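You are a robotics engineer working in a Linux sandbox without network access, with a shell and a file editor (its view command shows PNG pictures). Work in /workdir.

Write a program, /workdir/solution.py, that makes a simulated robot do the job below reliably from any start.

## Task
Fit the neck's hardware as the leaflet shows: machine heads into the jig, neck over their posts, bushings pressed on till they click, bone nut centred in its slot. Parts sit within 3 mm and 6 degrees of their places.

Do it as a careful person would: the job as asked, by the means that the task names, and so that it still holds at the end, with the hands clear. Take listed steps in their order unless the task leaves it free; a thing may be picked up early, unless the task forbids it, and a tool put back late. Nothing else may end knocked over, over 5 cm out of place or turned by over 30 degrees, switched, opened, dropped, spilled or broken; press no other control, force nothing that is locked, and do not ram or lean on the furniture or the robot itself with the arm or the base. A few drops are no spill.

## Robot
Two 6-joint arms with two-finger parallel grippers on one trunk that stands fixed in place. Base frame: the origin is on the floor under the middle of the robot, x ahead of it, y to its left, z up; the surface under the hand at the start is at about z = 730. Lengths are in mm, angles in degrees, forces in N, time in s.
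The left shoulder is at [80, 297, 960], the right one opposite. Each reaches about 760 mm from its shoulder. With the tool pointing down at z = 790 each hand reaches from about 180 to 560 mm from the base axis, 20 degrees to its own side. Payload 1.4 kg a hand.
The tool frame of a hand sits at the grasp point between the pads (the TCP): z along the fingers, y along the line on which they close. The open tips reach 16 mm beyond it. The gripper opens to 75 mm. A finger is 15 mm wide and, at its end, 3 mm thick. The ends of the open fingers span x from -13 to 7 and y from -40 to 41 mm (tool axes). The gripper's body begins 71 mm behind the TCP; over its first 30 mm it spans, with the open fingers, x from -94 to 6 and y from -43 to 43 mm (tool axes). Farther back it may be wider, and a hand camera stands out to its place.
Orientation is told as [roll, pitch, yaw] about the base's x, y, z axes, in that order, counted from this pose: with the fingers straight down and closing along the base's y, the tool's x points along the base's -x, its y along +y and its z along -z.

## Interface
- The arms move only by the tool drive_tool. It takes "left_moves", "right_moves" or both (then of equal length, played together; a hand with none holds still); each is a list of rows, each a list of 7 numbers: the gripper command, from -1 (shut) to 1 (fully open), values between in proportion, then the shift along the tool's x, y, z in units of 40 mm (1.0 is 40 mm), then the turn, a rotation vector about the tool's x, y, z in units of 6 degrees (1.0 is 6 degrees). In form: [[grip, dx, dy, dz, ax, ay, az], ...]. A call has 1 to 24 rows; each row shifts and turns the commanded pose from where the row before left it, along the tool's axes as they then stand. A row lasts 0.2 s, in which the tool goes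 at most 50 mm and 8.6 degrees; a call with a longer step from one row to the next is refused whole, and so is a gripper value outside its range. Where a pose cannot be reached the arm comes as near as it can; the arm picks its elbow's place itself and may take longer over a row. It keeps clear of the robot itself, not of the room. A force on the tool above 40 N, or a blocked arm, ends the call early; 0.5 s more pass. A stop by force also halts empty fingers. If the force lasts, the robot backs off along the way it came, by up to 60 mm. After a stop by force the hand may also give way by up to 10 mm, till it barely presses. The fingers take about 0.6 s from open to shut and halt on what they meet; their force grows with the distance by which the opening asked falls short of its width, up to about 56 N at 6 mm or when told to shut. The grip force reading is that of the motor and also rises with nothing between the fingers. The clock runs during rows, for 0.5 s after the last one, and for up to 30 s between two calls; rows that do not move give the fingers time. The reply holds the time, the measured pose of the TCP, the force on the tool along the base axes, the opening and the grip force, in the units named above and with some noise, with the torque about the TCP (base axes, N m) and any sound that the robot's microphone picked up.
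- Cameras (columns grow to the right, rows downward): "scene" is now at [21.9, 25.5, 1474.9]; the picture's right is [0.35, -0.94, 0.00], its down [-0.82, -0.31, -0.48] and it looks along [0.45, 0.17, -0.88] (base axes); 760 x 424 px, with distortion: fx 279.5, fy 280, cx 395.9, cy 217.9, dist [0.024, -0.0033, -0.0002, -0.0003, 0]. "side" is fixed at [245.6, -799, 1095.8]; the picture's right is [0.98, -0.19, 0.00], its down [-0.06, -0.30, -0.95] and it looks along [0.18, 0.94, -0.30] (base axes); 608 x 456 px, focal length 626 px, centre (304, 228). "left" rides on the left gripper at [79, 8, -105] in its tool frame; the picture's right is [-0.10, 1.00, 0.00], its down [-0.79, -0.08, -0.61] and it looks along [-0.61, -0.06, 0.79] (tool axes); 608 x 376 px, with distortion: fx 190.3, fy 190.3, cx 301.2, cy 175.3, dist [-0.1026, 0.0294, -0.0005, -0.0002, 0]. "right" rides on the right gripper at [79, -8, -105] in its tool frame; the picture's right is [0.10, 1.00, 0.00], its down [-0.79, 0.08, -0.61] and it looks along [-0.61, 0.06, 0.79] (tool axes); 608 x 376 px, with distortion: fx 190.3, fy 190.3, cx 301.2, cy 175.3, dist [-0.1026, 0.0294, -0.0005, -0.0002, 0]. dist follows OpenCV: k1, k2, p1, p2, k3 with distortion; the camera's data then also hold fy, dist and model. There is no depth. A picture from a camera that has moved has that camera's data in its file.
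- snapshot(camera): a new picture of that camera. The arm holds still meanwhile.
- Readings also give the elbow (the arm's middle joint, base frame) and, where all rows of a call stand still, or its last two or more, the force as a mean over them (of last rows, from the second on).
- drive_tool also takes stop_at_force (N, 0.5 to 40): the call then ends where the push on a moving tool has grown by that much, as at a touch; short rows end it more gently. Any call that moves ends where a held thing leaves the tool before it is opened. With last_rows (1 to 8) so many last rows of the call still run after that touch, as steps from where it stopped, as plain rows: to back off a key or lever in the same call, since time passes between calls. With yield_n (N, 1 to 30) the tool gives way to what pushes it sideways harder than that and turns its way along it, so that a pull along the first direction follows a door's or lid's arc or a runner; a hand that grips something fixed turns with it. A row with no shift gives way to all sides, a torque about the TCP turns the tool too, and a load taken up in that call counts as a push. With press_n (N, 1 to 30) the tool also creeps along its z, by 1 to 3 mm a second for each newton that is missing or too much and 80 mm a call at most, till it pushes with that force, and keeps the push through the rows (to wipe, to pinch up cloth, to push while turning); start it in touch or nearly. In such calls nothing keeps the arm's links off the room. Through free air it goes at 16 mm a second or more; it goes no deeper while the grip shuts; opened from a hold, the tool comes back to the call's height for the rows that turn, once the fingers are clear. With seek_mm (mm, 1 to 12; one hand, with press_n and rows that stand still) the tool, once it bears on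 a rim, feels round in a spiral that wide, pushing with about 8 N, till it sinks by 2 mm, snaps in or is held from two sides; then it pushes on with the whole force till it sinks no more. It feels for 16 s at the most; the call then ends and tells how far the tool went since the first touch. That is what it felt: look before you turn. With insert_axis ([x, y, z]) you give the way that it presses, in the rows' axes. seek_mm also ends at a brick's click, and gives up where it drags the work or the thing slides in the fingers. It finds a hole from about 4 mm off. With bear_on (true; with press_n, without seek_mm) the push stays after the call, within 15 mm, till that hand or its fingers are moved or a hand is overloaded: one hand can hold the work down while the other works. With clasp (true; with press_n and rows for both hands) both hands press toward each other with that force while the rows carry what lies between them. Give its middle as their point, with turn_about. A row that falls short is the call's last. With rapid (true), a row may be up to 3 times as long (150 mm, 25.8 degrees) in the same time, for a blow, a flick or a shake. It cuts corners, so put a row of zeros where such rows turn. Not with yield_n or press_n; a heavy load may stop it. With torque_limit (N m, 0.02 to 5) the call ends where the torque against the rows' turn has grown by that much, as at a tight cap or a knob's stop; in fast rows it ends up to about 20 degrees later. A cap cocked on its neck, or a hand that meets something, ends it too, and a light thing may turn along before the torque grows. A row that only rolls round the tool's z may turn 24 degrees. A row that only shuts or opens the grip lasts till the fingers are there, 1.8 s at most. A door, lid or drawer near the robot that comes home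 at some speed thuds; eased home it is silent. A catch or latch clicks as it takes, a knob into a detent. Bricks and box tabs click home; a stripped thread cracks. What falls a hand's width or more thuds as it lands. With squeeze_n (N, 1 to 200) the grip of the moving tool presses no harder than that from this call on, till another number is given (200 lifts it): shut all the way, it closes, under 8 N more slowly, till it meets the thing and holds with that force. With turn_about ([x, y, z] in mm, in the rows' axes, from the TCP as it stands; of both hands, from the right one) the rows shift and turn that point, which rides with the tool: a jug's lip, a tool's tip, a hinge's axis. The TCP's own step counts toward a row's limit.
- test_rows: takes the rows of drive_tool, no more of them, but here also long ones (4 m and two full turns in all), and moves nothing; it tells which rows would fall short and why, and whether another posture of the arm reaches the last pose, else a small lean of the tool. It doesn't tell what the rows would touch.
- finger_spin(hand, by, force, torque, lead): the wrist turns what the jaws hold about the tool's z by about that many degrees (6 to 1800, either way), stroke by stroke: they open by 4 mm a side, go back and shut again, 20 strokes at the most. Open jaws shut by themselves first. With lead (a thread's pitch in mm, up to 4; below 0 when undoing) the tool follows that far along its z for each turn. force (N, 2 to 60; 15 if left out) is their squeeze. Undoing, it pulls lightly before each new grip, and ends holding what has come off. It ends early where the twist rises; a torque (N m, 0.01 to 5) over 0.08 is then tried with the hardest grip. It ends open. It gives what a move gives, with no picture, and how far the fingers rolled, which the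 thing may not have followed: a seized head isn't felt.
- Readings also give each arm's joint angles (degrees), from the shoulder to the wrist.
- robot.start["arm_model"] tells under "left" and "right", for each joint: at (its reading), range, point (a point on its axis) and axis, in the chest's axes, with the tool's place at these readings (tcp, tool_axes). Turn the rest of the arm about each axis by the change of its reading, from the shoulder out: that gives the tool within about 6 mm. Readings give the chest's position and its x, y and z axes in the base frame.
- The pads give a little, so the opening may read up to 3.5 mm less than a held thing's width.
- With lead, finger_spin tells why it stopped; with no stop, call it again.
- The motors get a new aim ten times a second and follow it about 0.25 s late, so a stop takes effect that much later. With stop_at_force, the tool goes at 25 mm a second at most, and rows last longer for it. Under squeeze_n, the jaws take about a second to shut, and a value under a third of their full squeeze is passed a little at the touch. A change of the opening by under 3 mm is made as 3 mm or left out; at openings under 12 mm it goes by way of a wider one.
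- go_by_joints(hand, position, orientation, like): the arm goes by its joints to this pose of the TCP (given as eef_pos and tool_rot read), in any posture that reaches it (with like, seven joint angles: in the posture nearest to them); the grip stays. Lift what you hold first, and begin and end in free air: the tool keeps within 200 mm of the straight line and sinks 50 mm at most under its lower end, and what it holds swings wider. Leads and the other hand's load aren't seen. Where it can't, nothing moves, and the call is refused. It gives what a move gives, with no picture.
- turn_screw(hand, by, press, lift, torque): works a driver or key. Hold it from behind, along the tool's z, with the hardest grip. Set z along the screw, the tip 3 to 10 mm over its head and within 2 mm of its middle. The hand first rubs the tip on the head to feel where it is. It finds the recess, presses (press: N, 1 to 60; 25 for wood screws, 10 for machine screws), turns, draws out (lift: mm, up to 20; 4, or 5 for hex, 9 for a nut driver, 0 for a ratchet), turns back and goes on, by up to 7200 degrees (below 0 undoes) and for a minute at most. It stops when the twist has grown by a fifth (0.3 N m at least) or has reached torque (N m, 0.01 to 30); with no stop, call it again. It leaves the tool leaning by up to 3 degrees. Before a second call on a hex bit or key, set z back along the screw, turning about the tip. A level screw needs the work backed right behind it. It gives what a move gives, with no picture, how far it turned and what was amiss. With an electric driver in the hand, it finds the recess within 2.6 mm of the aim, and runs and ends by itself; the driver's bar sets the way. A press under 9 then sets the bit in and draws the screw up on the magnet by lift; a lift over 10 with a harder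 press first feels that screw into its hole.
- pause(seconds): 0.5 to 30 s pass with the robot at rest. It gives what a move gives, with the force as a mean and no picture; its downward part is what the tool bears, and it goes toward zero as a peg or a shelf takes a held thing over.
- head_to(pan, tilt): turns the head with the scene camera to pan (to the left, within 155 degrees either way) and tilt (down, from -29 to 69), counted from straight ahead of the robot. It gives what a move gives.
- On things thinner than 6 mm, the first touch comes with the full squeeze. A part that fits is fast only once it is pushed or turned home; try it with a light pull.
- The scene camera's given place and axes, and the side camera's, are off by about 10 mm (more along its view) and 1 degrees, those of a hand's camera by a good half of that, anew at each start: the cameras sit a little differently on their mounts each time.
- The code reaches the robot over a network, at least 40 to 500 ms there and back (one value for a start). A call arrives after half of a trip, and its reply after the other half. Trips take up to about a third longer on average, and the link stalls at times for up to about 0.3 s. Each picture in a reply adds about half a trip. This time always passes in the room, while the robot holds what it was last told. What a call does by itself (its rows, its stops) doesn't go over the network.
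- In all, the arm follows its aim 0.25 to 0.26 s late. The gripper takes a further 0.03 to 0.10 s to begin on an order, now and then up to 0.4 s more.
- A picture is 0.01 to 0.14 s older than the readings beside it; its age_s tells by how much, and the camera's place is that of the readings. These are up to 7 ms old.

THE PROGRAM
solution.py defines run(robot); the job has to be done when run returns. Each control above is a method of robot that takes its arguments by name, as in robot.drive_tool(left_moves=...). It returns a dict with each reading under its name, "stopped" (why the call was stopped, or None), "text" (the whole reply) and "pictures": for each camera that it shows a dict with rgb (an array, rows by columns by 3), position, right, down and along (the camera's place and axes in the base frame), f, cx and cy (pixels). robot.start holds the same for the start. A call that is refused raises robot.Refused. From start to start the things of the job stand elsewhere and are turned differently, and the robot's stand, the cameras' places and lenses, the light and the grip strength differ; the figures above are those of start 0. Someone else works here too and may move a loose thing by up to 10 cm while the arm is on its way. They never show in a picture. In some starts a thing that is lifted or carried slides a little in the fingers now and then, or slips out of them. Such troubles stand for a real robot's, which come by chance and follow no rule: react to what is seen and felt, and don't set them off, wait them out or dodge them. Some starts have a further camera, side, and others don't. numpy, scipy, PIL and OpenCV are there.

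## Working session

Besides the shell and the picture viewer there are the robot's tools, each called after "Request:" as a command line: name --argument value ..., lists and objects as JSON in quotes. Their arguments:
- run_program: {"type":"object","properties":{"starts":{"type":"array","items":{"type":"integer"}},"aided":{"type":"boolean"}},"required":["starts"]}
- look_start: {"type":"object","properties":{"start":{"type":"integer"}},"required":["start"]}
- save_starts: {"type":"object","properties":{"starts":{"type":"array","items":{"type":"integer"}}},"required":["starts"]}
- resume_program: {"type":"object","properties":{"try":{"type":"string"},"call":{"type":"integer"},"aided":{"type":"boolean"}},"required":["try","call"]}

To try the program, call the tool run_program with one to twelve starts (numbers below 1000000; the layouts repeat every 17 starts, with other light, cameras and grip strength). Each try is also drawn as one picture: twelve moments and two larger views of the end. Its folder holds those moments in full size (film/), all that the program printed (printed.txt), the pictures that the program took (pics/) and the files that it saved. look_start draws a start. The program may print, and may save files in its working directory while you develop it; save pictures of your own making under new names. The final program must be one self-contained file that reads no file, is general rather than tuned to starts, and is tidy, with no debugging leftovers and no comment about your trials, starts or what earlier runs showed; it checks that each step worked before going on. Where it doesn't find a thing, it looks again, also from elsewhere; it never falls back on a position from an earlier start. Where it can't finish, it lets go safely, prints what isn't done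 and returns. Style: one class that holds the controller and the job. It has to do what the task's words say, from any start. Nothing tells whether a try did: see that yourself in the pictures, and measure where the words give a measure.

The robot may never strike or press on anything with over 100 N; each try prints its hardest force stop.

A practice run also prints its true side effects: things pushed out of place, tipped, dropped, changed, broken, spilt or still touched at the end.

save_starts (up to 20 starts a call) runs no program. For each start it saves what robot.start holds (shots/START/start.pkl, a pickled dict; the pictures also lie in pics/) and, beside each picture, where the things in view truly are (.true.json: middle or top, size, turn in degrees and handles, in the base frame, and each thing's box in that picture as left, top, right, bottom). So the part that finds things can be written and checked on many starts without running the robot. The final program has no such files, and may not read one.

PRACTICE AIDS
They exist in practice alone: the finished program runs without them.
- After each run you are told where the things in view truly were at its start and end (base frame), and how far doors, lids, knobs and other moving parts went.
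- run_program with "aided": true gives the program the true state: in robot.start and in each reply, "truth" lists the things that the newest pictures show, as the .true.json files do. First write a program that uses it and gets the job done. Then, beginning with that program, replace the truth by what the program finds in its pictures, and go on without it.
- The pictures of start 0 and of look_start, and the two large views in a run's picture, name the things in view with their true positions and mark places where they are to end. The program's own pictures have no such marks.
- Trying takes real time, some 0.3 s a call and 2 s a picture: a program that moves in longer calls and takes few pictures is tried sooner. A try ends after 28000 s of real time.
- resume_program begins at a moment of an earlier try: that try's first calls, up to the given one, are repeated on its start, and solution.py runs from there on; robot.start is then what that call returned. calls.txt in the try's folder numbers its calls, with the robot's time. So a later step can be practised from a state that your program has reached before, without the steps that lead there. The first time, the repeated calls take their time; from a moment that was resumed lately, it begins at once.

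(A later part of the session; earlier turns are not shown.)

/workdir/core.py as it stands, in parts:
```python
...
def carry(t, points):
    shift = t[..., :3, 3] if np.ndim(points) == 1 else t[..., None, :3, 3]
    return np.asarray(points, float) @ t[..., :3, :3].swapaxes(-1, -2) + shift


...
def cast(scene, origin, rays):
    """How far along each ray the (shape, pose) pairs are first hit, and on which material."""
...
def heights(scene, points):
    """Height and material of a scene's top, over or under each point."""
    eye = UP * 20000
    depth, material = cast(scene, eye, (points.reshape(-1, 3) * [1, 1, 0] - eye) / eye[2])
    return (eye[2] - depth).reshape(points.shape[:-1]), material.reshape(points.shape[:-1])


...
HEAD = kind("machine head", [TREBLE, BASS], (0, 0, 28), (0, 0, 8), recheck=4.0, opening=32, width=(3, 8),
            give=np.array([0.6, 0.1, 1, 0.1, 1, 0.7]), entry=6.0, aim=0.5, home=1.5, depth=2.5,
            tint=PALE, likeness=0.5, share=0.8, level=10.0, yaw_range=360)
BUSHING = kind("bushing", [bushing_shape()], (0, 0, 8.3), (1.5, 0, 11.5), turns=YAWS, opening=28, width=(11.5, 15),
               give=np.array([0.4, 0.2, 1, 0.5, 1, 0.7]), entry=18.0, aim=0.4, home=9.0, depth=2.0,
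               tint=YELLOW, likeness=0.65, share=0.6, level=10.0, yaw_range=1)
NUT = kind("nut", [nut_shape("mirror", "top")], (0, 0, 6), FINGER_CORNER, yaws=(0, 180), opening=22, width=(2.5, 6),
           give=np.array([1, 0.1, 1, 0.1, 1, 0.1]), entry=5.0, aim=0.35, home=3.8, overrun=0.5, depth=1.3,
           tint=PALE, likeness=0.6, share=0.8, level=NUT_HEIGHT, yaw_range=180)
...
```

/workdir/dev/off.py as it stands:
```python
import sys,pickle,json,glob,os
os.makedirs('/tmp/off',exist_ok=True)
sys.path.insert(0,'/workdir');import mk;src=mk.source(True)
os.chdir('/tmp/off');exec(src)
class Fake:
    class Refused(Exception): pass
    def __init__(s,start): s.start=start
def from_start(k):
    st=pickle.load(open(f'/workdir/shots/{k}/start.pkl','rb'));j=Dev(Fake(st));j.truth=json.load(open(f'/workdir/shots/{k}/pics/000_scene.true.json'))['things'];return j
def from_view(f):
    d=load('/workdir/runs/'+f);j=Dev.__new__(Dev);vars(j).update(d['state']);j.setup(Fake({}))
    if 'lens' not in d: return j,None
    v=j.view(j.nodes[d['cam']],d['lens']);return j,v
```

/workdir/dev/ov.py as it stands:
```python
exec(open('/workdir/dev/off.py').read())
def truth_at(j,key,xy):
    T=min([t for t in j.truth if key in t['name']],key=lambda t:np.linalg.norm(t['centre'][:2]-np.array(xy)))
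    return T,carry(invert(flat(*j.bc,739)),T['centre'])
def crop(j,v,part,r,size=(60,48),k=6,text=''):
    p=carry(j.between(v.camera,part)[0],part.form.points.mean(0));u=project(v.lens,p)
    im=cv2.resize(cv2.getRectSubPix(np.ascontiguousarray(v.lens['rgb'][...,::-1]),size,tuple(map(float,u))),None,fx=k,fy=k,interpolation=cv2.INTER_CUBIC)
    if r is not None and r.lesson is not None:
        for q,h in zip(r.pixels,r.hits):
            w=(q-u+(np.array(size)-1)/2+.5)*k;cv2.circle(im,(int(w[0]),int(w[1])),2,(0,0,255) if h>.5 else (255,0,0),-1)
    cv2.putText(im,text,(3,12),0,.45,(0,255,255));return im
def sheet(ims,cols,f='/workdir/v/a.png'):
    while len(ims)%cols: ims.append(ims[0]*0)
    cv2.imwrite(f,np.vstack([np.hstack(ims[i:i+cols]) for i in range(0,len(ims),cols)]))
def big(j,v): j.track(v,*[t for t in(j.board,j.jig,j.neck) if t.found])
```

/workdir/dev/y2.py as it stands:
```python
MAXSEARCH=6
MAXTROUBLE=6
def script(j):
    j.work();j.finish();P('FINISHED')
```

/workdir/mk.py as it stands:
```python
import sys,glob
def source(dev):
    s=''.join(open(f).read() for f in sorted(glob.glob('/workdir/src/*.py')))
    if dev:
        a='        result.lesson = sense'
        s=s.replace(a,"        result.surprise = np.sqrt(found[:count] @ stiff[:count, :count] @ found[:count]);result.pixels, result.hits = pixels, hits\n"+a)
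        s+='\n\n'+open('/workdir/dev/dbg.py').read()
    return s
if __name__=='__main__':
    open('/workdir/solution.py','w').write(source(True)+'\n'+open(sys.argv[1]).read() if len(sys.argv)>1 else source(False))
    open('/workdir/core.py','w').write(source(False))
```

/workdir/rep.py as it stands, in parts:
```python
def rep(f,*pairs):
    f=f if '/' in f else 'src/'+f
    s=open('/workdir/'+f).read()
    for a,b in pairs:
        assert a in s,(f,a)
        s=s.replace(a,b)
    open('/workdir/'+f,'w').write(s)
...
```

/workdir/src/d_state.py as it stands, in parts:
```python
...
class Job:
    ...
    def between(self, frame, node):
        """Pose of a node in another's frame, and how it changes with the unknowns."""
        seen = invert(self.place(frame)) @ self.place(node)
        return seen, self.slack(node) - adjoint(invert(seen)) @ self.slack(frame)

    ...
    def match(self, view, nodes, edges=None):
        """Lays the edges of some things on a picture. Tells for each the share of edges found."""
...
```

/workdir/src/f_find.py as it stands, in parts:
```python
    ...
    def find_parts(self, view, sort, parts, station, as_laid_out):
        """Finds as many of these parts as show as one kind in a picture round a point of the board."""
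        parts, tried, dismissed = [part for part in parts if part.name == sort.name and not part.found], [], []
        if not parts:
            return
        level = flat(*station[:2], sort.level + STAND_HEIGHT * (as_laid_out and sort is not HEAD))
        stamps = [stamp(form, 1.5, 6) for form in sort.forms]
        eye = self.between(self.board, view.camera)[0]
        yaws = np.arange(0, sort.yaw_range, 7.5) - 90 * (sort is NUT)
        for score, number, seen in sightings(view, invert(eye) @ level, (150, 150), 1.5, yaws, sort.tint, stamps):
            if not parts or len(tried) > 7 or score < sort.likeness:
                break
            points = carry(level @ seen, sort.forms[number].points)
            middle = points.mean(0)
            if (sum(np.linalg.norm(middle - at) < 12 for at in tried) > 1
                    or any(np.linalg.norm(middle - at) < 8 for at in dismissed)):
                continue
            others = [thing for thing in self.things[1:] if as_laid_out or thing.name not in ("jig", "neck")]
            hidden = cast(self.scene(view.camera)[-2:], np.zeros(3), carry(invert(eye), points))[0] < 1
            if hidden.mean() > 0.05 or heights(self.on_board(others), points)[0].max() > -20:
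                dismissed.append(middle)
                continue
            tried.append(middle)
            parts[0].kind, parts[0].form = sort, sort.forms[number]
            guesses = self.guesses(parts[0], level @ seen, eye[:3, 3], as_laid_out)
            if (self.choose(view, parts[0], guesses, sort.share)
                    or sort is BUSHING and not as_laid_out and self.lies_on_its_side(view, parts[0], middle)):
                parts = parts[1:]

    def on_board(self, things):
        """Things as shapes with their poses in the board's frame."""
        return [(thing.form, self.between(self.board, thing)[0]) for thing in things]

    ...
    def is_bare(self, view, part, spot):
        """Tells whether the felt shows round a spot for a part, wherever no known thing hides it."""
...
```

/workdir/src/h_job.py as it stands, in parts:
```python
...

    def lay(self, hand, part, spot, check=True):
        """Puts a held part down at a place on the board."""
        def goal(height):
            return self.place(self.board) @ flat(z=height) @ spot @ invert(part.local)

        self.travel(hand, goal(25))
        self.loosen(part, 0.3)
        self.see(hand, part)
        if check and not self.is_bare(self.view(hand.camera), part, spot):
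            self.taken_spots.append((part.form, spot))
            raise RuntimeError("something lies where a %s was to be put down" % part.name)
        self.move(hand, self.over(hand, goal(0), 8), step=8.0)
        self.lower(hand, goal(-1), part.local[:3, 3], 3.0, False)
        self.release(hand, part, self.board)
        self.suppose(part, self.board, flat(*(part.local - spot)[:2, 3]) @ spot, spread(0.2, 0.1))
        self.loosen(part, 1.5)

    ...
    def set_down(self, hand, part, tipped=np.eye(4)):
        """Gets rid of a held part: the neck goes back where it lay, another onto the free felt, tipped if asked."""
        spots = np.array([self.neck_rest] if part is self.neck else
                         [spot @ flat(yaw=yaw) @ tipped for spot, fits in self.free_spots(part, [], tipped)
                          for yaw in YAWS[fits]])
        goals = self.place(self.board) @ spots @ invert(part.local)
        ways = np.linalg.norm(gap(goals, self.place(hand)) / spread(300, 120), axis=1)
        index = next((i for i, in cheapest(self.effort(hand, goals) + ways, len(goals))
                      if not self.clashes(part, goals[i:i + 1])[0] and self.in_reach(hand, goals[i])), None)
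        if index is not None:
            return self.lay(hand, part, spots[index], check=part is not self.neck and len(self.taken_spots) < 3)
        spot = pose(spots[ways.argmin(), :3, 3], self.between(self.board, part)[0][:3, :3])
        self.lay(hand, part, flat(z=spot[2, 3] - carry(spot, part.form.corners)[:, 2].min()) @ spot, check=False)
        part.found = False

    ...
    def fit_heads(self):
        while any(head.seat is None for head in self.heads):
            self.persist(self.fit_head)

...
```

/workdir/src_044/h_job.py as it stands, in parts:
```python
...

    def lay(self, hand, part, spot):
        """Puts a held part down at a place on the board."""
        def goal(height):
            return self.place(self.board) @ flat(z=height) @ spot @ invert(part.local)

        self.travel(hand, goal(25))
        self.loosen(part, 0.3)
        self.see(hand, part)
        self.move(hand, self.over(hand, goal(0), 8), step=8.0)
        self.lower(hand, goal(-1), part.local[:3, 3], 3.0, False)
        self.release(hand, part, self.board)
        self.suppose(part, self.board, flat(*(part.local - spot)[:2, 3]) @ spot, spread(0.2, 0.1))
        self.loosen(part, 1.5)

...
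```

```bash
cd /workdir && cat > /tmp/e.py <<'E'
import sys;sys.path.insert(0,'/workdir')
from rep import *
rep('src/h_job.py',("if check and not self.is_bare(","if part is not self.neck and len(self.taken_spots) < 3 and not self.is_bare("),
("def lay(self, hand, part, spot, check=True):","def lay(self, hand, part, spot):"),
(", check=part is not self.neck and len(self.taken_spots) < 3)",")"),(", check=False)",")"))
rep('src/f_find.py',("heights(self.on_board(others), points)[0].max() > -20:","(heights(self.on_board(others), points)[0] > -20).mean() > 0.3 * (not as_laid_out):"))
E
python /tmp/e.py
cat > /tmp/t.py <<'E'
exec(open('/workdir/dev/ov.py').read())
P=lambda *a:print(*a) if 'choose' in a[0] else None
ims=[]
for n,st in ((57,(-30,-236,0)),(59,(-110,-260,0)),(60,(-30,-320,0)),(64,(-110,-390,0))):
    j,v=from_view(f'045_start109/im/{n:03d}.pkl');big(j,v)
    p=[p for p in j.heads if not p.found];print(n)
    j.find_parts(v,HEAD,p,st,False)
    if p[0].found: ims.append(crop(j,v,p[0],j.match(v,p),(80,64),5,str(n)))
if ims: sheet(ims,4)
E
python /tmp/t.py | cut -c1-100
```

```text
57
   choose bass13 False [-5.2 -228.0 52.4 y-178.2 l20.0] 
   choose treb13 True [18.3 -251.4 30.1 y177.3 l8.1] 
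59
   choose bass13 False [-21.6 -334.2 3.3 y179.3 l20.0] 
   choose bass13 False [-22.2 -337.6 3.7 y171.4 l20.0] 
   choose bass13 False [-7.7 -220.2 24.5 y81.9 l20.0] 
   choose bass13 False [-8.1 -220.9 24.3 y74.4 l20.0] 
   choose bass13 True [-60.7 -326.6 11.5 y-3.7 l16.0] 
60
   choose treb13 True [18.4 -288.9 29.0 y-179.7 l7.2] 
64
   choose bass13 False [-11.8 -291.0 24.3 y-6.1 l20.0] 
   choose bass13 False [-11.4 -293.2 27.4 y-90.0 l20.0] 
   choose bass13 False [7.1 -345.8 0.0 y172.5 l0.0] 
   choose bass13 False [5.9 -348.9 0.0 y165.0 l0.0] 
   choose bass13 False [-9.6 -294.3 27.1 y-171.6 l20.0] 
   choose bass13 False [-2.8 -319.6 22.4 y89.5 l20.0] 
   choose bass13 False [-9.4 -294.5 27.1 y-179.1 l20.0] 
   choose bass13 False [-13.7 -294.8 27.1 y98.3 l20.0] 
```

```bash
cd /workdir && cat > /tmp/e.py <<'E'
import sys;sys.path.insert(0,'/workdir')
from rep import *
rep('src/f_find.py',("""            if hidden.mean() > 0.05 or (heights(self.on_board(others), points)[0] > -20).mean() > 0.3 * (not as_laid_out):
""","""            known = np.isfinite(cast(self.on_board(others), eye[:3, 3], points - eye[:3, 3])[0])
            if hidden.mean() > 0.05 or known.mean() > 0.25:
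"""))
E
python /tmp/e.py; python /tmp/t.py | cut -c1-100; ls dev; cat dev/surv*.py 2>/dev/null | head -40
```

```text
57
   choose bass13 False [-20.7 -333.7 3.1 y179.6 l20.0] 
   choose bass13 False [-57.4 -302.5 9.4 y-179.7 l20.0] 
   choose bass13 False [-58.5 -301.7 10.6 y-171.1 l20.0] 
   choose bass13 False [101.6 -221.8 19.2 y61.3 l20.0] 
   choose bass13 True [-60.0 -326.0 11.2 y-3.8 l16.9] 
59
   choose bass13 False [-21.6 -334.2 3.3 y179.3 l20.0] 
   choose bass13 False [-22.2 -337.6 3.7 y171.4 l20.0] 
   choose bass13 False [-7.7 -220.2 24.5 y81.9 l20.0] 
   choose bass13 False [-5.7 -219.8 24.4 y126.8 l20.0] 
   choose bass13 True [-60.7 -326.6 11.5 y-3.7 l16.0] 
60
   choose bass13 False [-8.0 -288.1 23.1 y-83.3 l20.0] 
   choose bass13 False [-10.2 -289.7 27.8 y-89.2 l20.0] 
   choose bass13 False [6.4 -316.3 25.0 y113.4 l20.0] 
   choose bass13 False [-58.4 -304.4 9.4 y172.4 l20.0] 
   choose bass13 False [-5.6 -258.2 27.3 y179.9 l20.0] 
   choose bass13 False [-8.5 -291.1 27.0 y-164.0 l20.0] 
   choose bass13 False [-8.5 -291.2 27.0 y-171.6 l20.0] 
   choose bass13 False [-57.8 -303.5 9.5 y-179.8 l20.0] 
64
   choose bass13 False [-11.4 -293.2 27.4 y-90.0 l20.0] 
   choose bass13 False [7.1 -345.8 0.0 y172.5 l0.0] 
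   choose bass13 False [5.9 -348.9 0.0 y165.0 l0.0] 
   choose bass13 False [-9.6 -294.3 27.1 y-171.6 l20.0] 
   choose bass13 False [-2.8 -319.6 22.4 y89.5 l20.0] 
   choose bass13 False [-9.4 -294.5 27.1 y-179.1 l20.0] 
   choose bass13 True [-60.0 -327.5 10.4 y-4.8 l15.1] 
bare.py
bush.py
collect.py
dbg.py
drop.py
edgestat.py
elbows.py
errs.py
fithead.py
fitshape.py
leans.py
leanset.py
n1.py
nuts.py
nuts2.py
nuts3.py
nuts4.py
nuts5.py
nuts6.py
off.py
onpost.py
ov.py
puts.py
r1.py
r2.py
second.py
shares.py
side.py
sum.sh
t1.py
when.py
x1.py
x2.py
x3.py
x4.py
x5.py
x6.py
y1.py
y2.py
y3.py
zoom.py
```

```bash
cd /workdir && cat > dev/surv.py <<'E'
exec(open('/workdir/dev/ov.py').read())
import re
P=lambda *a:None
ST=[(-30,y,0) for y in(-320,-190,-60,70)]+[(x,y,0) for x in(-110,70) for y in(-390,-260,-130,0,130,260)]
runs=sorted(glob.glob('/workdir/runs/036_*')+glob.glob('/workdir/runs/045_*')+glob.glob('/workdir/runs/033_*'))[int(sys.argv[1])::2]
for r in runs:
    run=r.split('/')[-1];views=[];on=False
    for l in open(r+'/log.txt'):
        if l.startswith('SEARCH None'): on=True
        elif l.startswith('FOUND'): break
        elif on and l.startswith('VIEW'): views.append(int(l.split()[1]))
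    res=[]
    for n in views:
        j,v=from_view(f'{run}/im/{n:03d}.pkl');k,_=from_view(f'{run}/im/{n+1:03d}.pkl');big(j,v)
        c=carry(j.between(j.board,v.camera.parent)[0],(0,0,120));st=min(ST,key=lambda s:np.linalg.norm(c-s))
        small=[p for p in j.parts if p is not j.neck]
        for sort in(HEAD,BUSHING,NUT): j.find_parts(v,sort,small,st,True)
        a=[p for p in small if p.found];b=[p for p in k.parts if p.found and p is not k.neck]
        worst=max([min([np.linalg.norm((p.local-q.local)[:3,3])+99*(p.form is not q.form) for q in b]+[999]) for p in a]+[0])
        res.append((len(a),len(b),round(float(worst),1)))
    print(run,'OK' if all(a==b and w<2 for a,b,w in res) else res,flush=True)
E
export OMP_NUM_THREADS=1 OPENBLAS_NUM_THREADS=1; (timeout 560 python dev/surv.py 0 > /tmp/s0.txt 2>&1 &) ; timeout 560 python dev/surv.py 1 > /tmp/s1.txt 2>&1; sleep 8; cat /tmp/s0.txt /tmp/s1.txt
```

```text
033_start72 OK
033_start74 [(4, 4, 2.7), (5, 5, 0.0), (12, 12, 0.0), (13, 13, 0.0)]
033_start76 OK
033_start78 OK
033_start80 OK
033_start82 OK
Traceback (most recent call last):
  File "/workdir/dev/surv.py", line 8, in <module>
    for l in open(r+'/log.txt'):
             ~~~~^^^^^^^^^^^^^^
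FileNotFoundError: [Errno 2] No such file or directory: '/workdir/runs/036_start100/log.txt'
033_start73 OK
033_start75 OK
033_start77 OK
033_start79 OK
033_start81 OK
033_start83 OK
Traceback (most recent call last):
  File "/workdir/dev/surv.py", line 8, in <module>
    for l in open(r+'/log.txt'):
             ~~~~^^^^^^^^^^^^^^
FileNotFoundError: [Errno 2] No such file or directory: '/workdir/runs/036_start101/log.txt'
```

```bash
cd /workdir && sed -i "s#runs/036_\*#runs/034_*#" dev/surv.py && sed -i "s#+glob.glob('/workdir/runs/033_\*')##" dev/surv.py && export OMP_NUM_THREADS=1 OPENBLAS_NUM_THREADS=1; (timeout 560 python dev/surv.py 0 > /tmp/s0.txt 2>&1 &) ; timeout 560 python dev/surv.py 1 > /tmp/s1.txt 2>&1; sleep 15; cat /tmp/s0.txt /tmp/s1.txt; cat dev/r2.py; ls runs/045_start109/im/c*
```

```text
034_start106 OK
034_start84 OK
034_start86 OK
034_start88 OK
034_start90 OK
034_start92 OK
045_start100 OK
045_start108 OK
045_start110 OK
045_start112 OK
045_start114 OK
045_start116 OK
034_start72 OK
034_start85 OK
034_start87 OK
034_start89 OK
034_start91 OK
034_start93 [(3, 3, 1.8), (5, 6, 0.0), (12, 12, 0.0), (13, 13, 0.0)]
045_start107 OK
045_start109 OK
045_start111 OK
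045_start113 OK
045_start115 OK
045_start117 OK
CAND={539.7:'041_start101/im/c249.pkl',787.4:'035_start5/im/c349.pkl'}
MAXSEARCH=10
MAXTROUBLE=6
_run=run
def run(robot):
    global RESUME
    RESUME=CAND[min(CAND,key=lambda t:abs(t-robot.start['time_s']))];_run(robot)
def script(j):
    j.troubles=j.searches=0
    j.persist(lambda:True);P('FINISHED')
runs/045_start109/im/c118.pkl
runs/045_start109/im/c146.pkl
runs/045_start109/im/c168.pkl
runs/045_start109/im/c192.pkl
runs/045_start109/im/c20.pkl
runs/045_start109/im/c214.pkl
runs/045_start109/im/c232.pkl
runs/045_start109/im/c235.pkl
runs/045_start109/im/c238.pkl
runs/045_start109/im/c242.pkl
runs/045_start109/im/c311.pkl
runs/045_start109/im/c369.pkl
runs/045_start109/im/c40.pkl
runs/045_start109/im/c432.pkl
runs/045_start109/im/c492.pkl
runs/045_start109/im/c62.pkl
runs/045_start109/im/c78.pkl
runs/045_start109/im/c98.pkl
```

```bash
cd /workdir && cat > dev/r3.py <<'E'
CAND={491.9:'045_start109/im/c214.pkl',561.0:'045_start109/im/c242.pkl'}
MAXSEARCH=8
MAXTROUBLE=8
_run=run
def run(robot):
    global RESUME
    RESUME=CAND[min(CAND,key=lambda t:abs(t-robot.start['time_s']))];_run(robot)
def script(j):
    j.troubles=j.searches=0
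    j.fit_heads();P('FINISHED')
E
python mk.py dev/r3.py
```

```text
(no output)
```

Request:
resume_program --try "045_start109" --call 214 --aided true

```text
start 109: the program ran to its end; ended at 676 s after 84 calls; force stops 0; side effects: none; picture: runs/046_start109/film.png
truly, at the start (base frame, mm): maple guitar neck middle [426.0, 197.0, 765.0], turned -90.0 degrees; treble machine head middle [498.0, 133.0, 757.0], turned 166.0 degrees; treble machine head middle [520.0, 76.0, 757.0], turned -95.0 degrees; treble machine head middle [537.0, 17.0, 757.0], turned -79.0 degrees; bass machine head middle [520.0, -30.0, 757.0], turned -86.0 degrees; bass machine head middle [447.0, -193.0, 748.0], turned -116.0 degrees; bass machine head middle [520.0, -136.0, 757.0], turned -88.0 degrees; bone string nut middle [523.0, 320.0, 752.0], turned -90.0 degrees; brass bushing middle [502.0, 262.0, 752.0], turned 90.0 degrees; brass bushing middle [502.0, 222.0, 752.0], turned 90.0 degrees; brass bushing middle [502.0, 182.0, 752.0], turned 90.0 degrees; brass bushing middle [544.0, 262.0, 752.0], turned 90.0 degrees; brass bushing middle [544.0, 222.0, 752.0], turned 90.0 degrees; brass bushing middle [544.0, 182.0, 752.0], turned 90.0 degrees; green job board middle [544.0, 200.0, 741.0], turned -90.0 degrees; headstock jig middle [640.0, 206.0, 758.0], turned -90.0 degrees
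truly, at the end (base frame, mm): maple guitar neck middle [426.0, 197.0, 765.0], turned -90.0 degrees; treble machine head middle [560.0, -83.0, 772.0], turned -93.0 degrees; treble machine head middle [565.0, -9.0, 772.0], turned -92.0 degrees; treble machine head middle [563.0, -47.0, 772.0], turned -93.0 degrees; bass machine head middle [634.0, -88.0, 772.0], turned -96.0 degrees; bass machine head middle [636.0, -50.0, 772.0], turned -94.0 degrees; bass machine head middle [639.0, -14.0, 772.0], turned -94.0 degrees; bone string nut middle [523.0, 320.0, 752.0], turned -90.0 degrees; brass bushing middle [502.0, 262.0, 752.0], turned 90.0 degrees; brass bushing middle [502.0, 222.0, 752.0], turned 90.0 degrees; brass bushing middle [502.0, 182.0, 752.0], turned 90.0 degrees; brass bushing middle [544.0, 262.0, 752.0], turned 90.0 degrees; brass bushing middle [544.0, 222.0, 752.0], turned 90.0 degrees; brass bushing middle [544.0, 182.0, 752.0], turned 90.0 degrees; white power plug middle [682.0, -314.0, 736.0], turned 91.0 degrees; yellow power plug middle [643.0, -349.0, 736.0], turned 92.0 degrees
```

Request:
resume_program --try "045_start109" --call 242 --aided true

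```text
start 109: the program ran to its end; ended at 748 s after 89 calls; force stops 0; side effects: none; picture: runs/047_start109/film.png
truly, at the start (base frame, mm): maple guitar neck middle [426.0, 197.0, 765.0], turned -90.0 degrees; treble machine head middle [498.0, 133.0, 757.0], turned 166.0 degrees; treble machine head middle [520.0, 76.0, 757.0], turned -95.0 degrees; treble machine head middle [537.0, 17.0, 757.0], turned -79.0 degrees; bass machine head middle [520.0, -30.0, 757.0], turned -86.0 degrees; bass machine head middle [447.0, -193.0, 748.0], turned -116.0 degrees; bass machine head middle [520.0, -136.0, 757.0], turned -88.0 degrees; bone string nut middle [523.0, 320.0, 752.0], turned -90.0 degrees; brass bushing middle [502.0, 262.0, 752.0], turned 90.0 degrees; brass bushing middle [502.0, 222.0, 752.0], turned 90.0 degrees; brass bushing middle [502.0, 182.0, 752.0], turned 90.0 degrees; brass bushing middle [544.0, 262.0, 752.0], turned 90.0 degrees; brass bushing middle [544.0, 222.0, 752.0], turned 90.0 degrees; brass bushing middle [544.0, 182.0, 752.0], turned 90.0 degrees; green job board middle [544.0, 200.0, 741.0], turned -90.0 degrees; headstock jig middle [640.0, 206.0, 758.0], turned -90.0 degrees
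truly, at the end (base frame, mm): maple guitar neck middle [426.0, 197.0, 765.0], turned -90.0 degrees; treble machine head middle [560.0, -83.0, 772.0], turned -93.0 degrees; treble machine head middle [565.0, -9.0, 772.0], turned -92.0 degrees; treble machine head middle [563.0, -47.0, 772.0], turned -93.0 degrees; bass machine head middle [634.0, -87.0, 772.0], turned -92.0 degrees; bass machine head middle [637.0, -51.0, 772.0], turned -93.0 degrees; bass machine head middle [639.0, -14.0, 772.0], turned -94.0 degrees; bone string nut middle [523.0, 320.0, 752.0], turned -90.0 degrees; brass bushing middle [502.0, 262.0, 752.0], turned 90.0 degrees; brass bushing middle [502.0, 222.0, 752.0], turned 90.0 degrees; brass bushing middle [502.0, 182.0, 752.0], turned 90.0 degrees; brass bushing middle [544.0, 262.0, 752.0], turned 90.0 degrees; brass bushing middle [544.0, 222.0, 752.0], turned 90.0 degrees; brass bushing middle [544.0, 182.0, 752.0], turned 90.0 degrees; white power plug middle [682.0, -314.0, 736.0], turned 91.0 degrees; yellow power plug middle [643.0, -349.0, 736.0], turned 92.0 degrees
```

```bash
cd /workdir && for r in 046 047; do echo == $r; grep -E "PLAN|TROUBLE|STANDUP|SETDOWN|SEARCH|choose.*True|bare|GAVE UP|CRASH|FINISHED|!!|release" runs/${r}_start109/log.txt | cut -c1-170; done
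```

```text
== 046
PLAN bass10 [425.5 -173.0 735.4 y-24.1 l8.1] right from [425.7 -177.7 770.9 y4 t12] to boar5 [474.2 -121.3 775.5 y31 t15] cpu 2.0
   bare False
TROUBLE something lies where a machine head was to be put down call 230 view 54
SETDOWN bass10 [475.0 -119.7 801.0 y33 t14]
   bare True
   release bass10 on boar5 [-48.9 -193.6 1.4 y30.2 l0.3] w 4.6
SEARCH [ -30.36 -235.94   -0.  ]
   choose bass13 True [-58.1 -300.6 -0.0 y-95.1 l0.0] err [ 0.5 -0.4  0.5] true bass [482.0, -116.0, 757.0] y175.0 l0
PLAN bass10 [483.6 18.1 739.9 y30.2 l0.0] right from [481.3 14.1 774.4 y60 t35] to jig6 [606.0 -37.0 789.3 y28 t35] cpu 1.3
   release bass10 on jig6 [20.8 0.9 15.0 y-0.0 l0.4] w 4.6
PLAN bass13 [476.7 -90.7 739.8 y-93.7 l0.0] right from [475.0 -87.1 774.8 y-64 t30] to jig6 [605.1 -73.8 789.6 y28 t30] cpu 2.9
   release bass13 on jig6 [19.8 -38.1 14.7 y-0.2 l0.1] w 4.3
FINISHED
== 047
SEARCH [ -30.36 -235.94    0.  ]
   choose bass13 True [-59.2 -326.2 9.4 y-4.0 l16.5] err [-0.7  0.3  1.6] true bass [506.0, -130.0, 760.0] y-94.0 l16
PLAN bass13 [476.2 -116.0 749.2 y-2.6 l16.5] right from [483.8 -117.0 784.0 y12 t4] to boar5 [480.3 13.4 775.4 y46 t20] cpu 2.0
   choose bass13 True [-58.9 -326.5 8.5 y-3.9 l16.0] err [-0.6  0.2  0.9] true bass [506.0, -130.0, 760.0] y-94.0 l16
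   bare True
   release bass13 on boar5 [-50.4 -194.0 0.7 y30.2 l0.2] w 4.6
PLAN bass13 [481.5 16.3 739.9 y31.4 l0.0] right from [479.3 12.3 774.4 y61 t35] to jig6 [605.7 -36.8 789.3 y28 t35] cpu 2.2
   release bass13 on jig6 [21.2 1.0 14.6 y0.2 l0.3] w 4.6
PLAN bass10 [476.9 -90.7 739.9 y-97.5 l0.0] right from [475.4 -87.0 774.9 y-67 t30] to jig6 [604.7 -73.5 789.7 y28 t30] cpu 1.5
   release bass10 on jig6 [21.1 -36.2 14.5 y-0.0 l0.5] w 4.3
FINISHED
```

```bash
cd /workdir && cp -r src src_047 && python mk.py dev/y2.py && awk 'length>120' core.py | head
```

```text
(no output)
```

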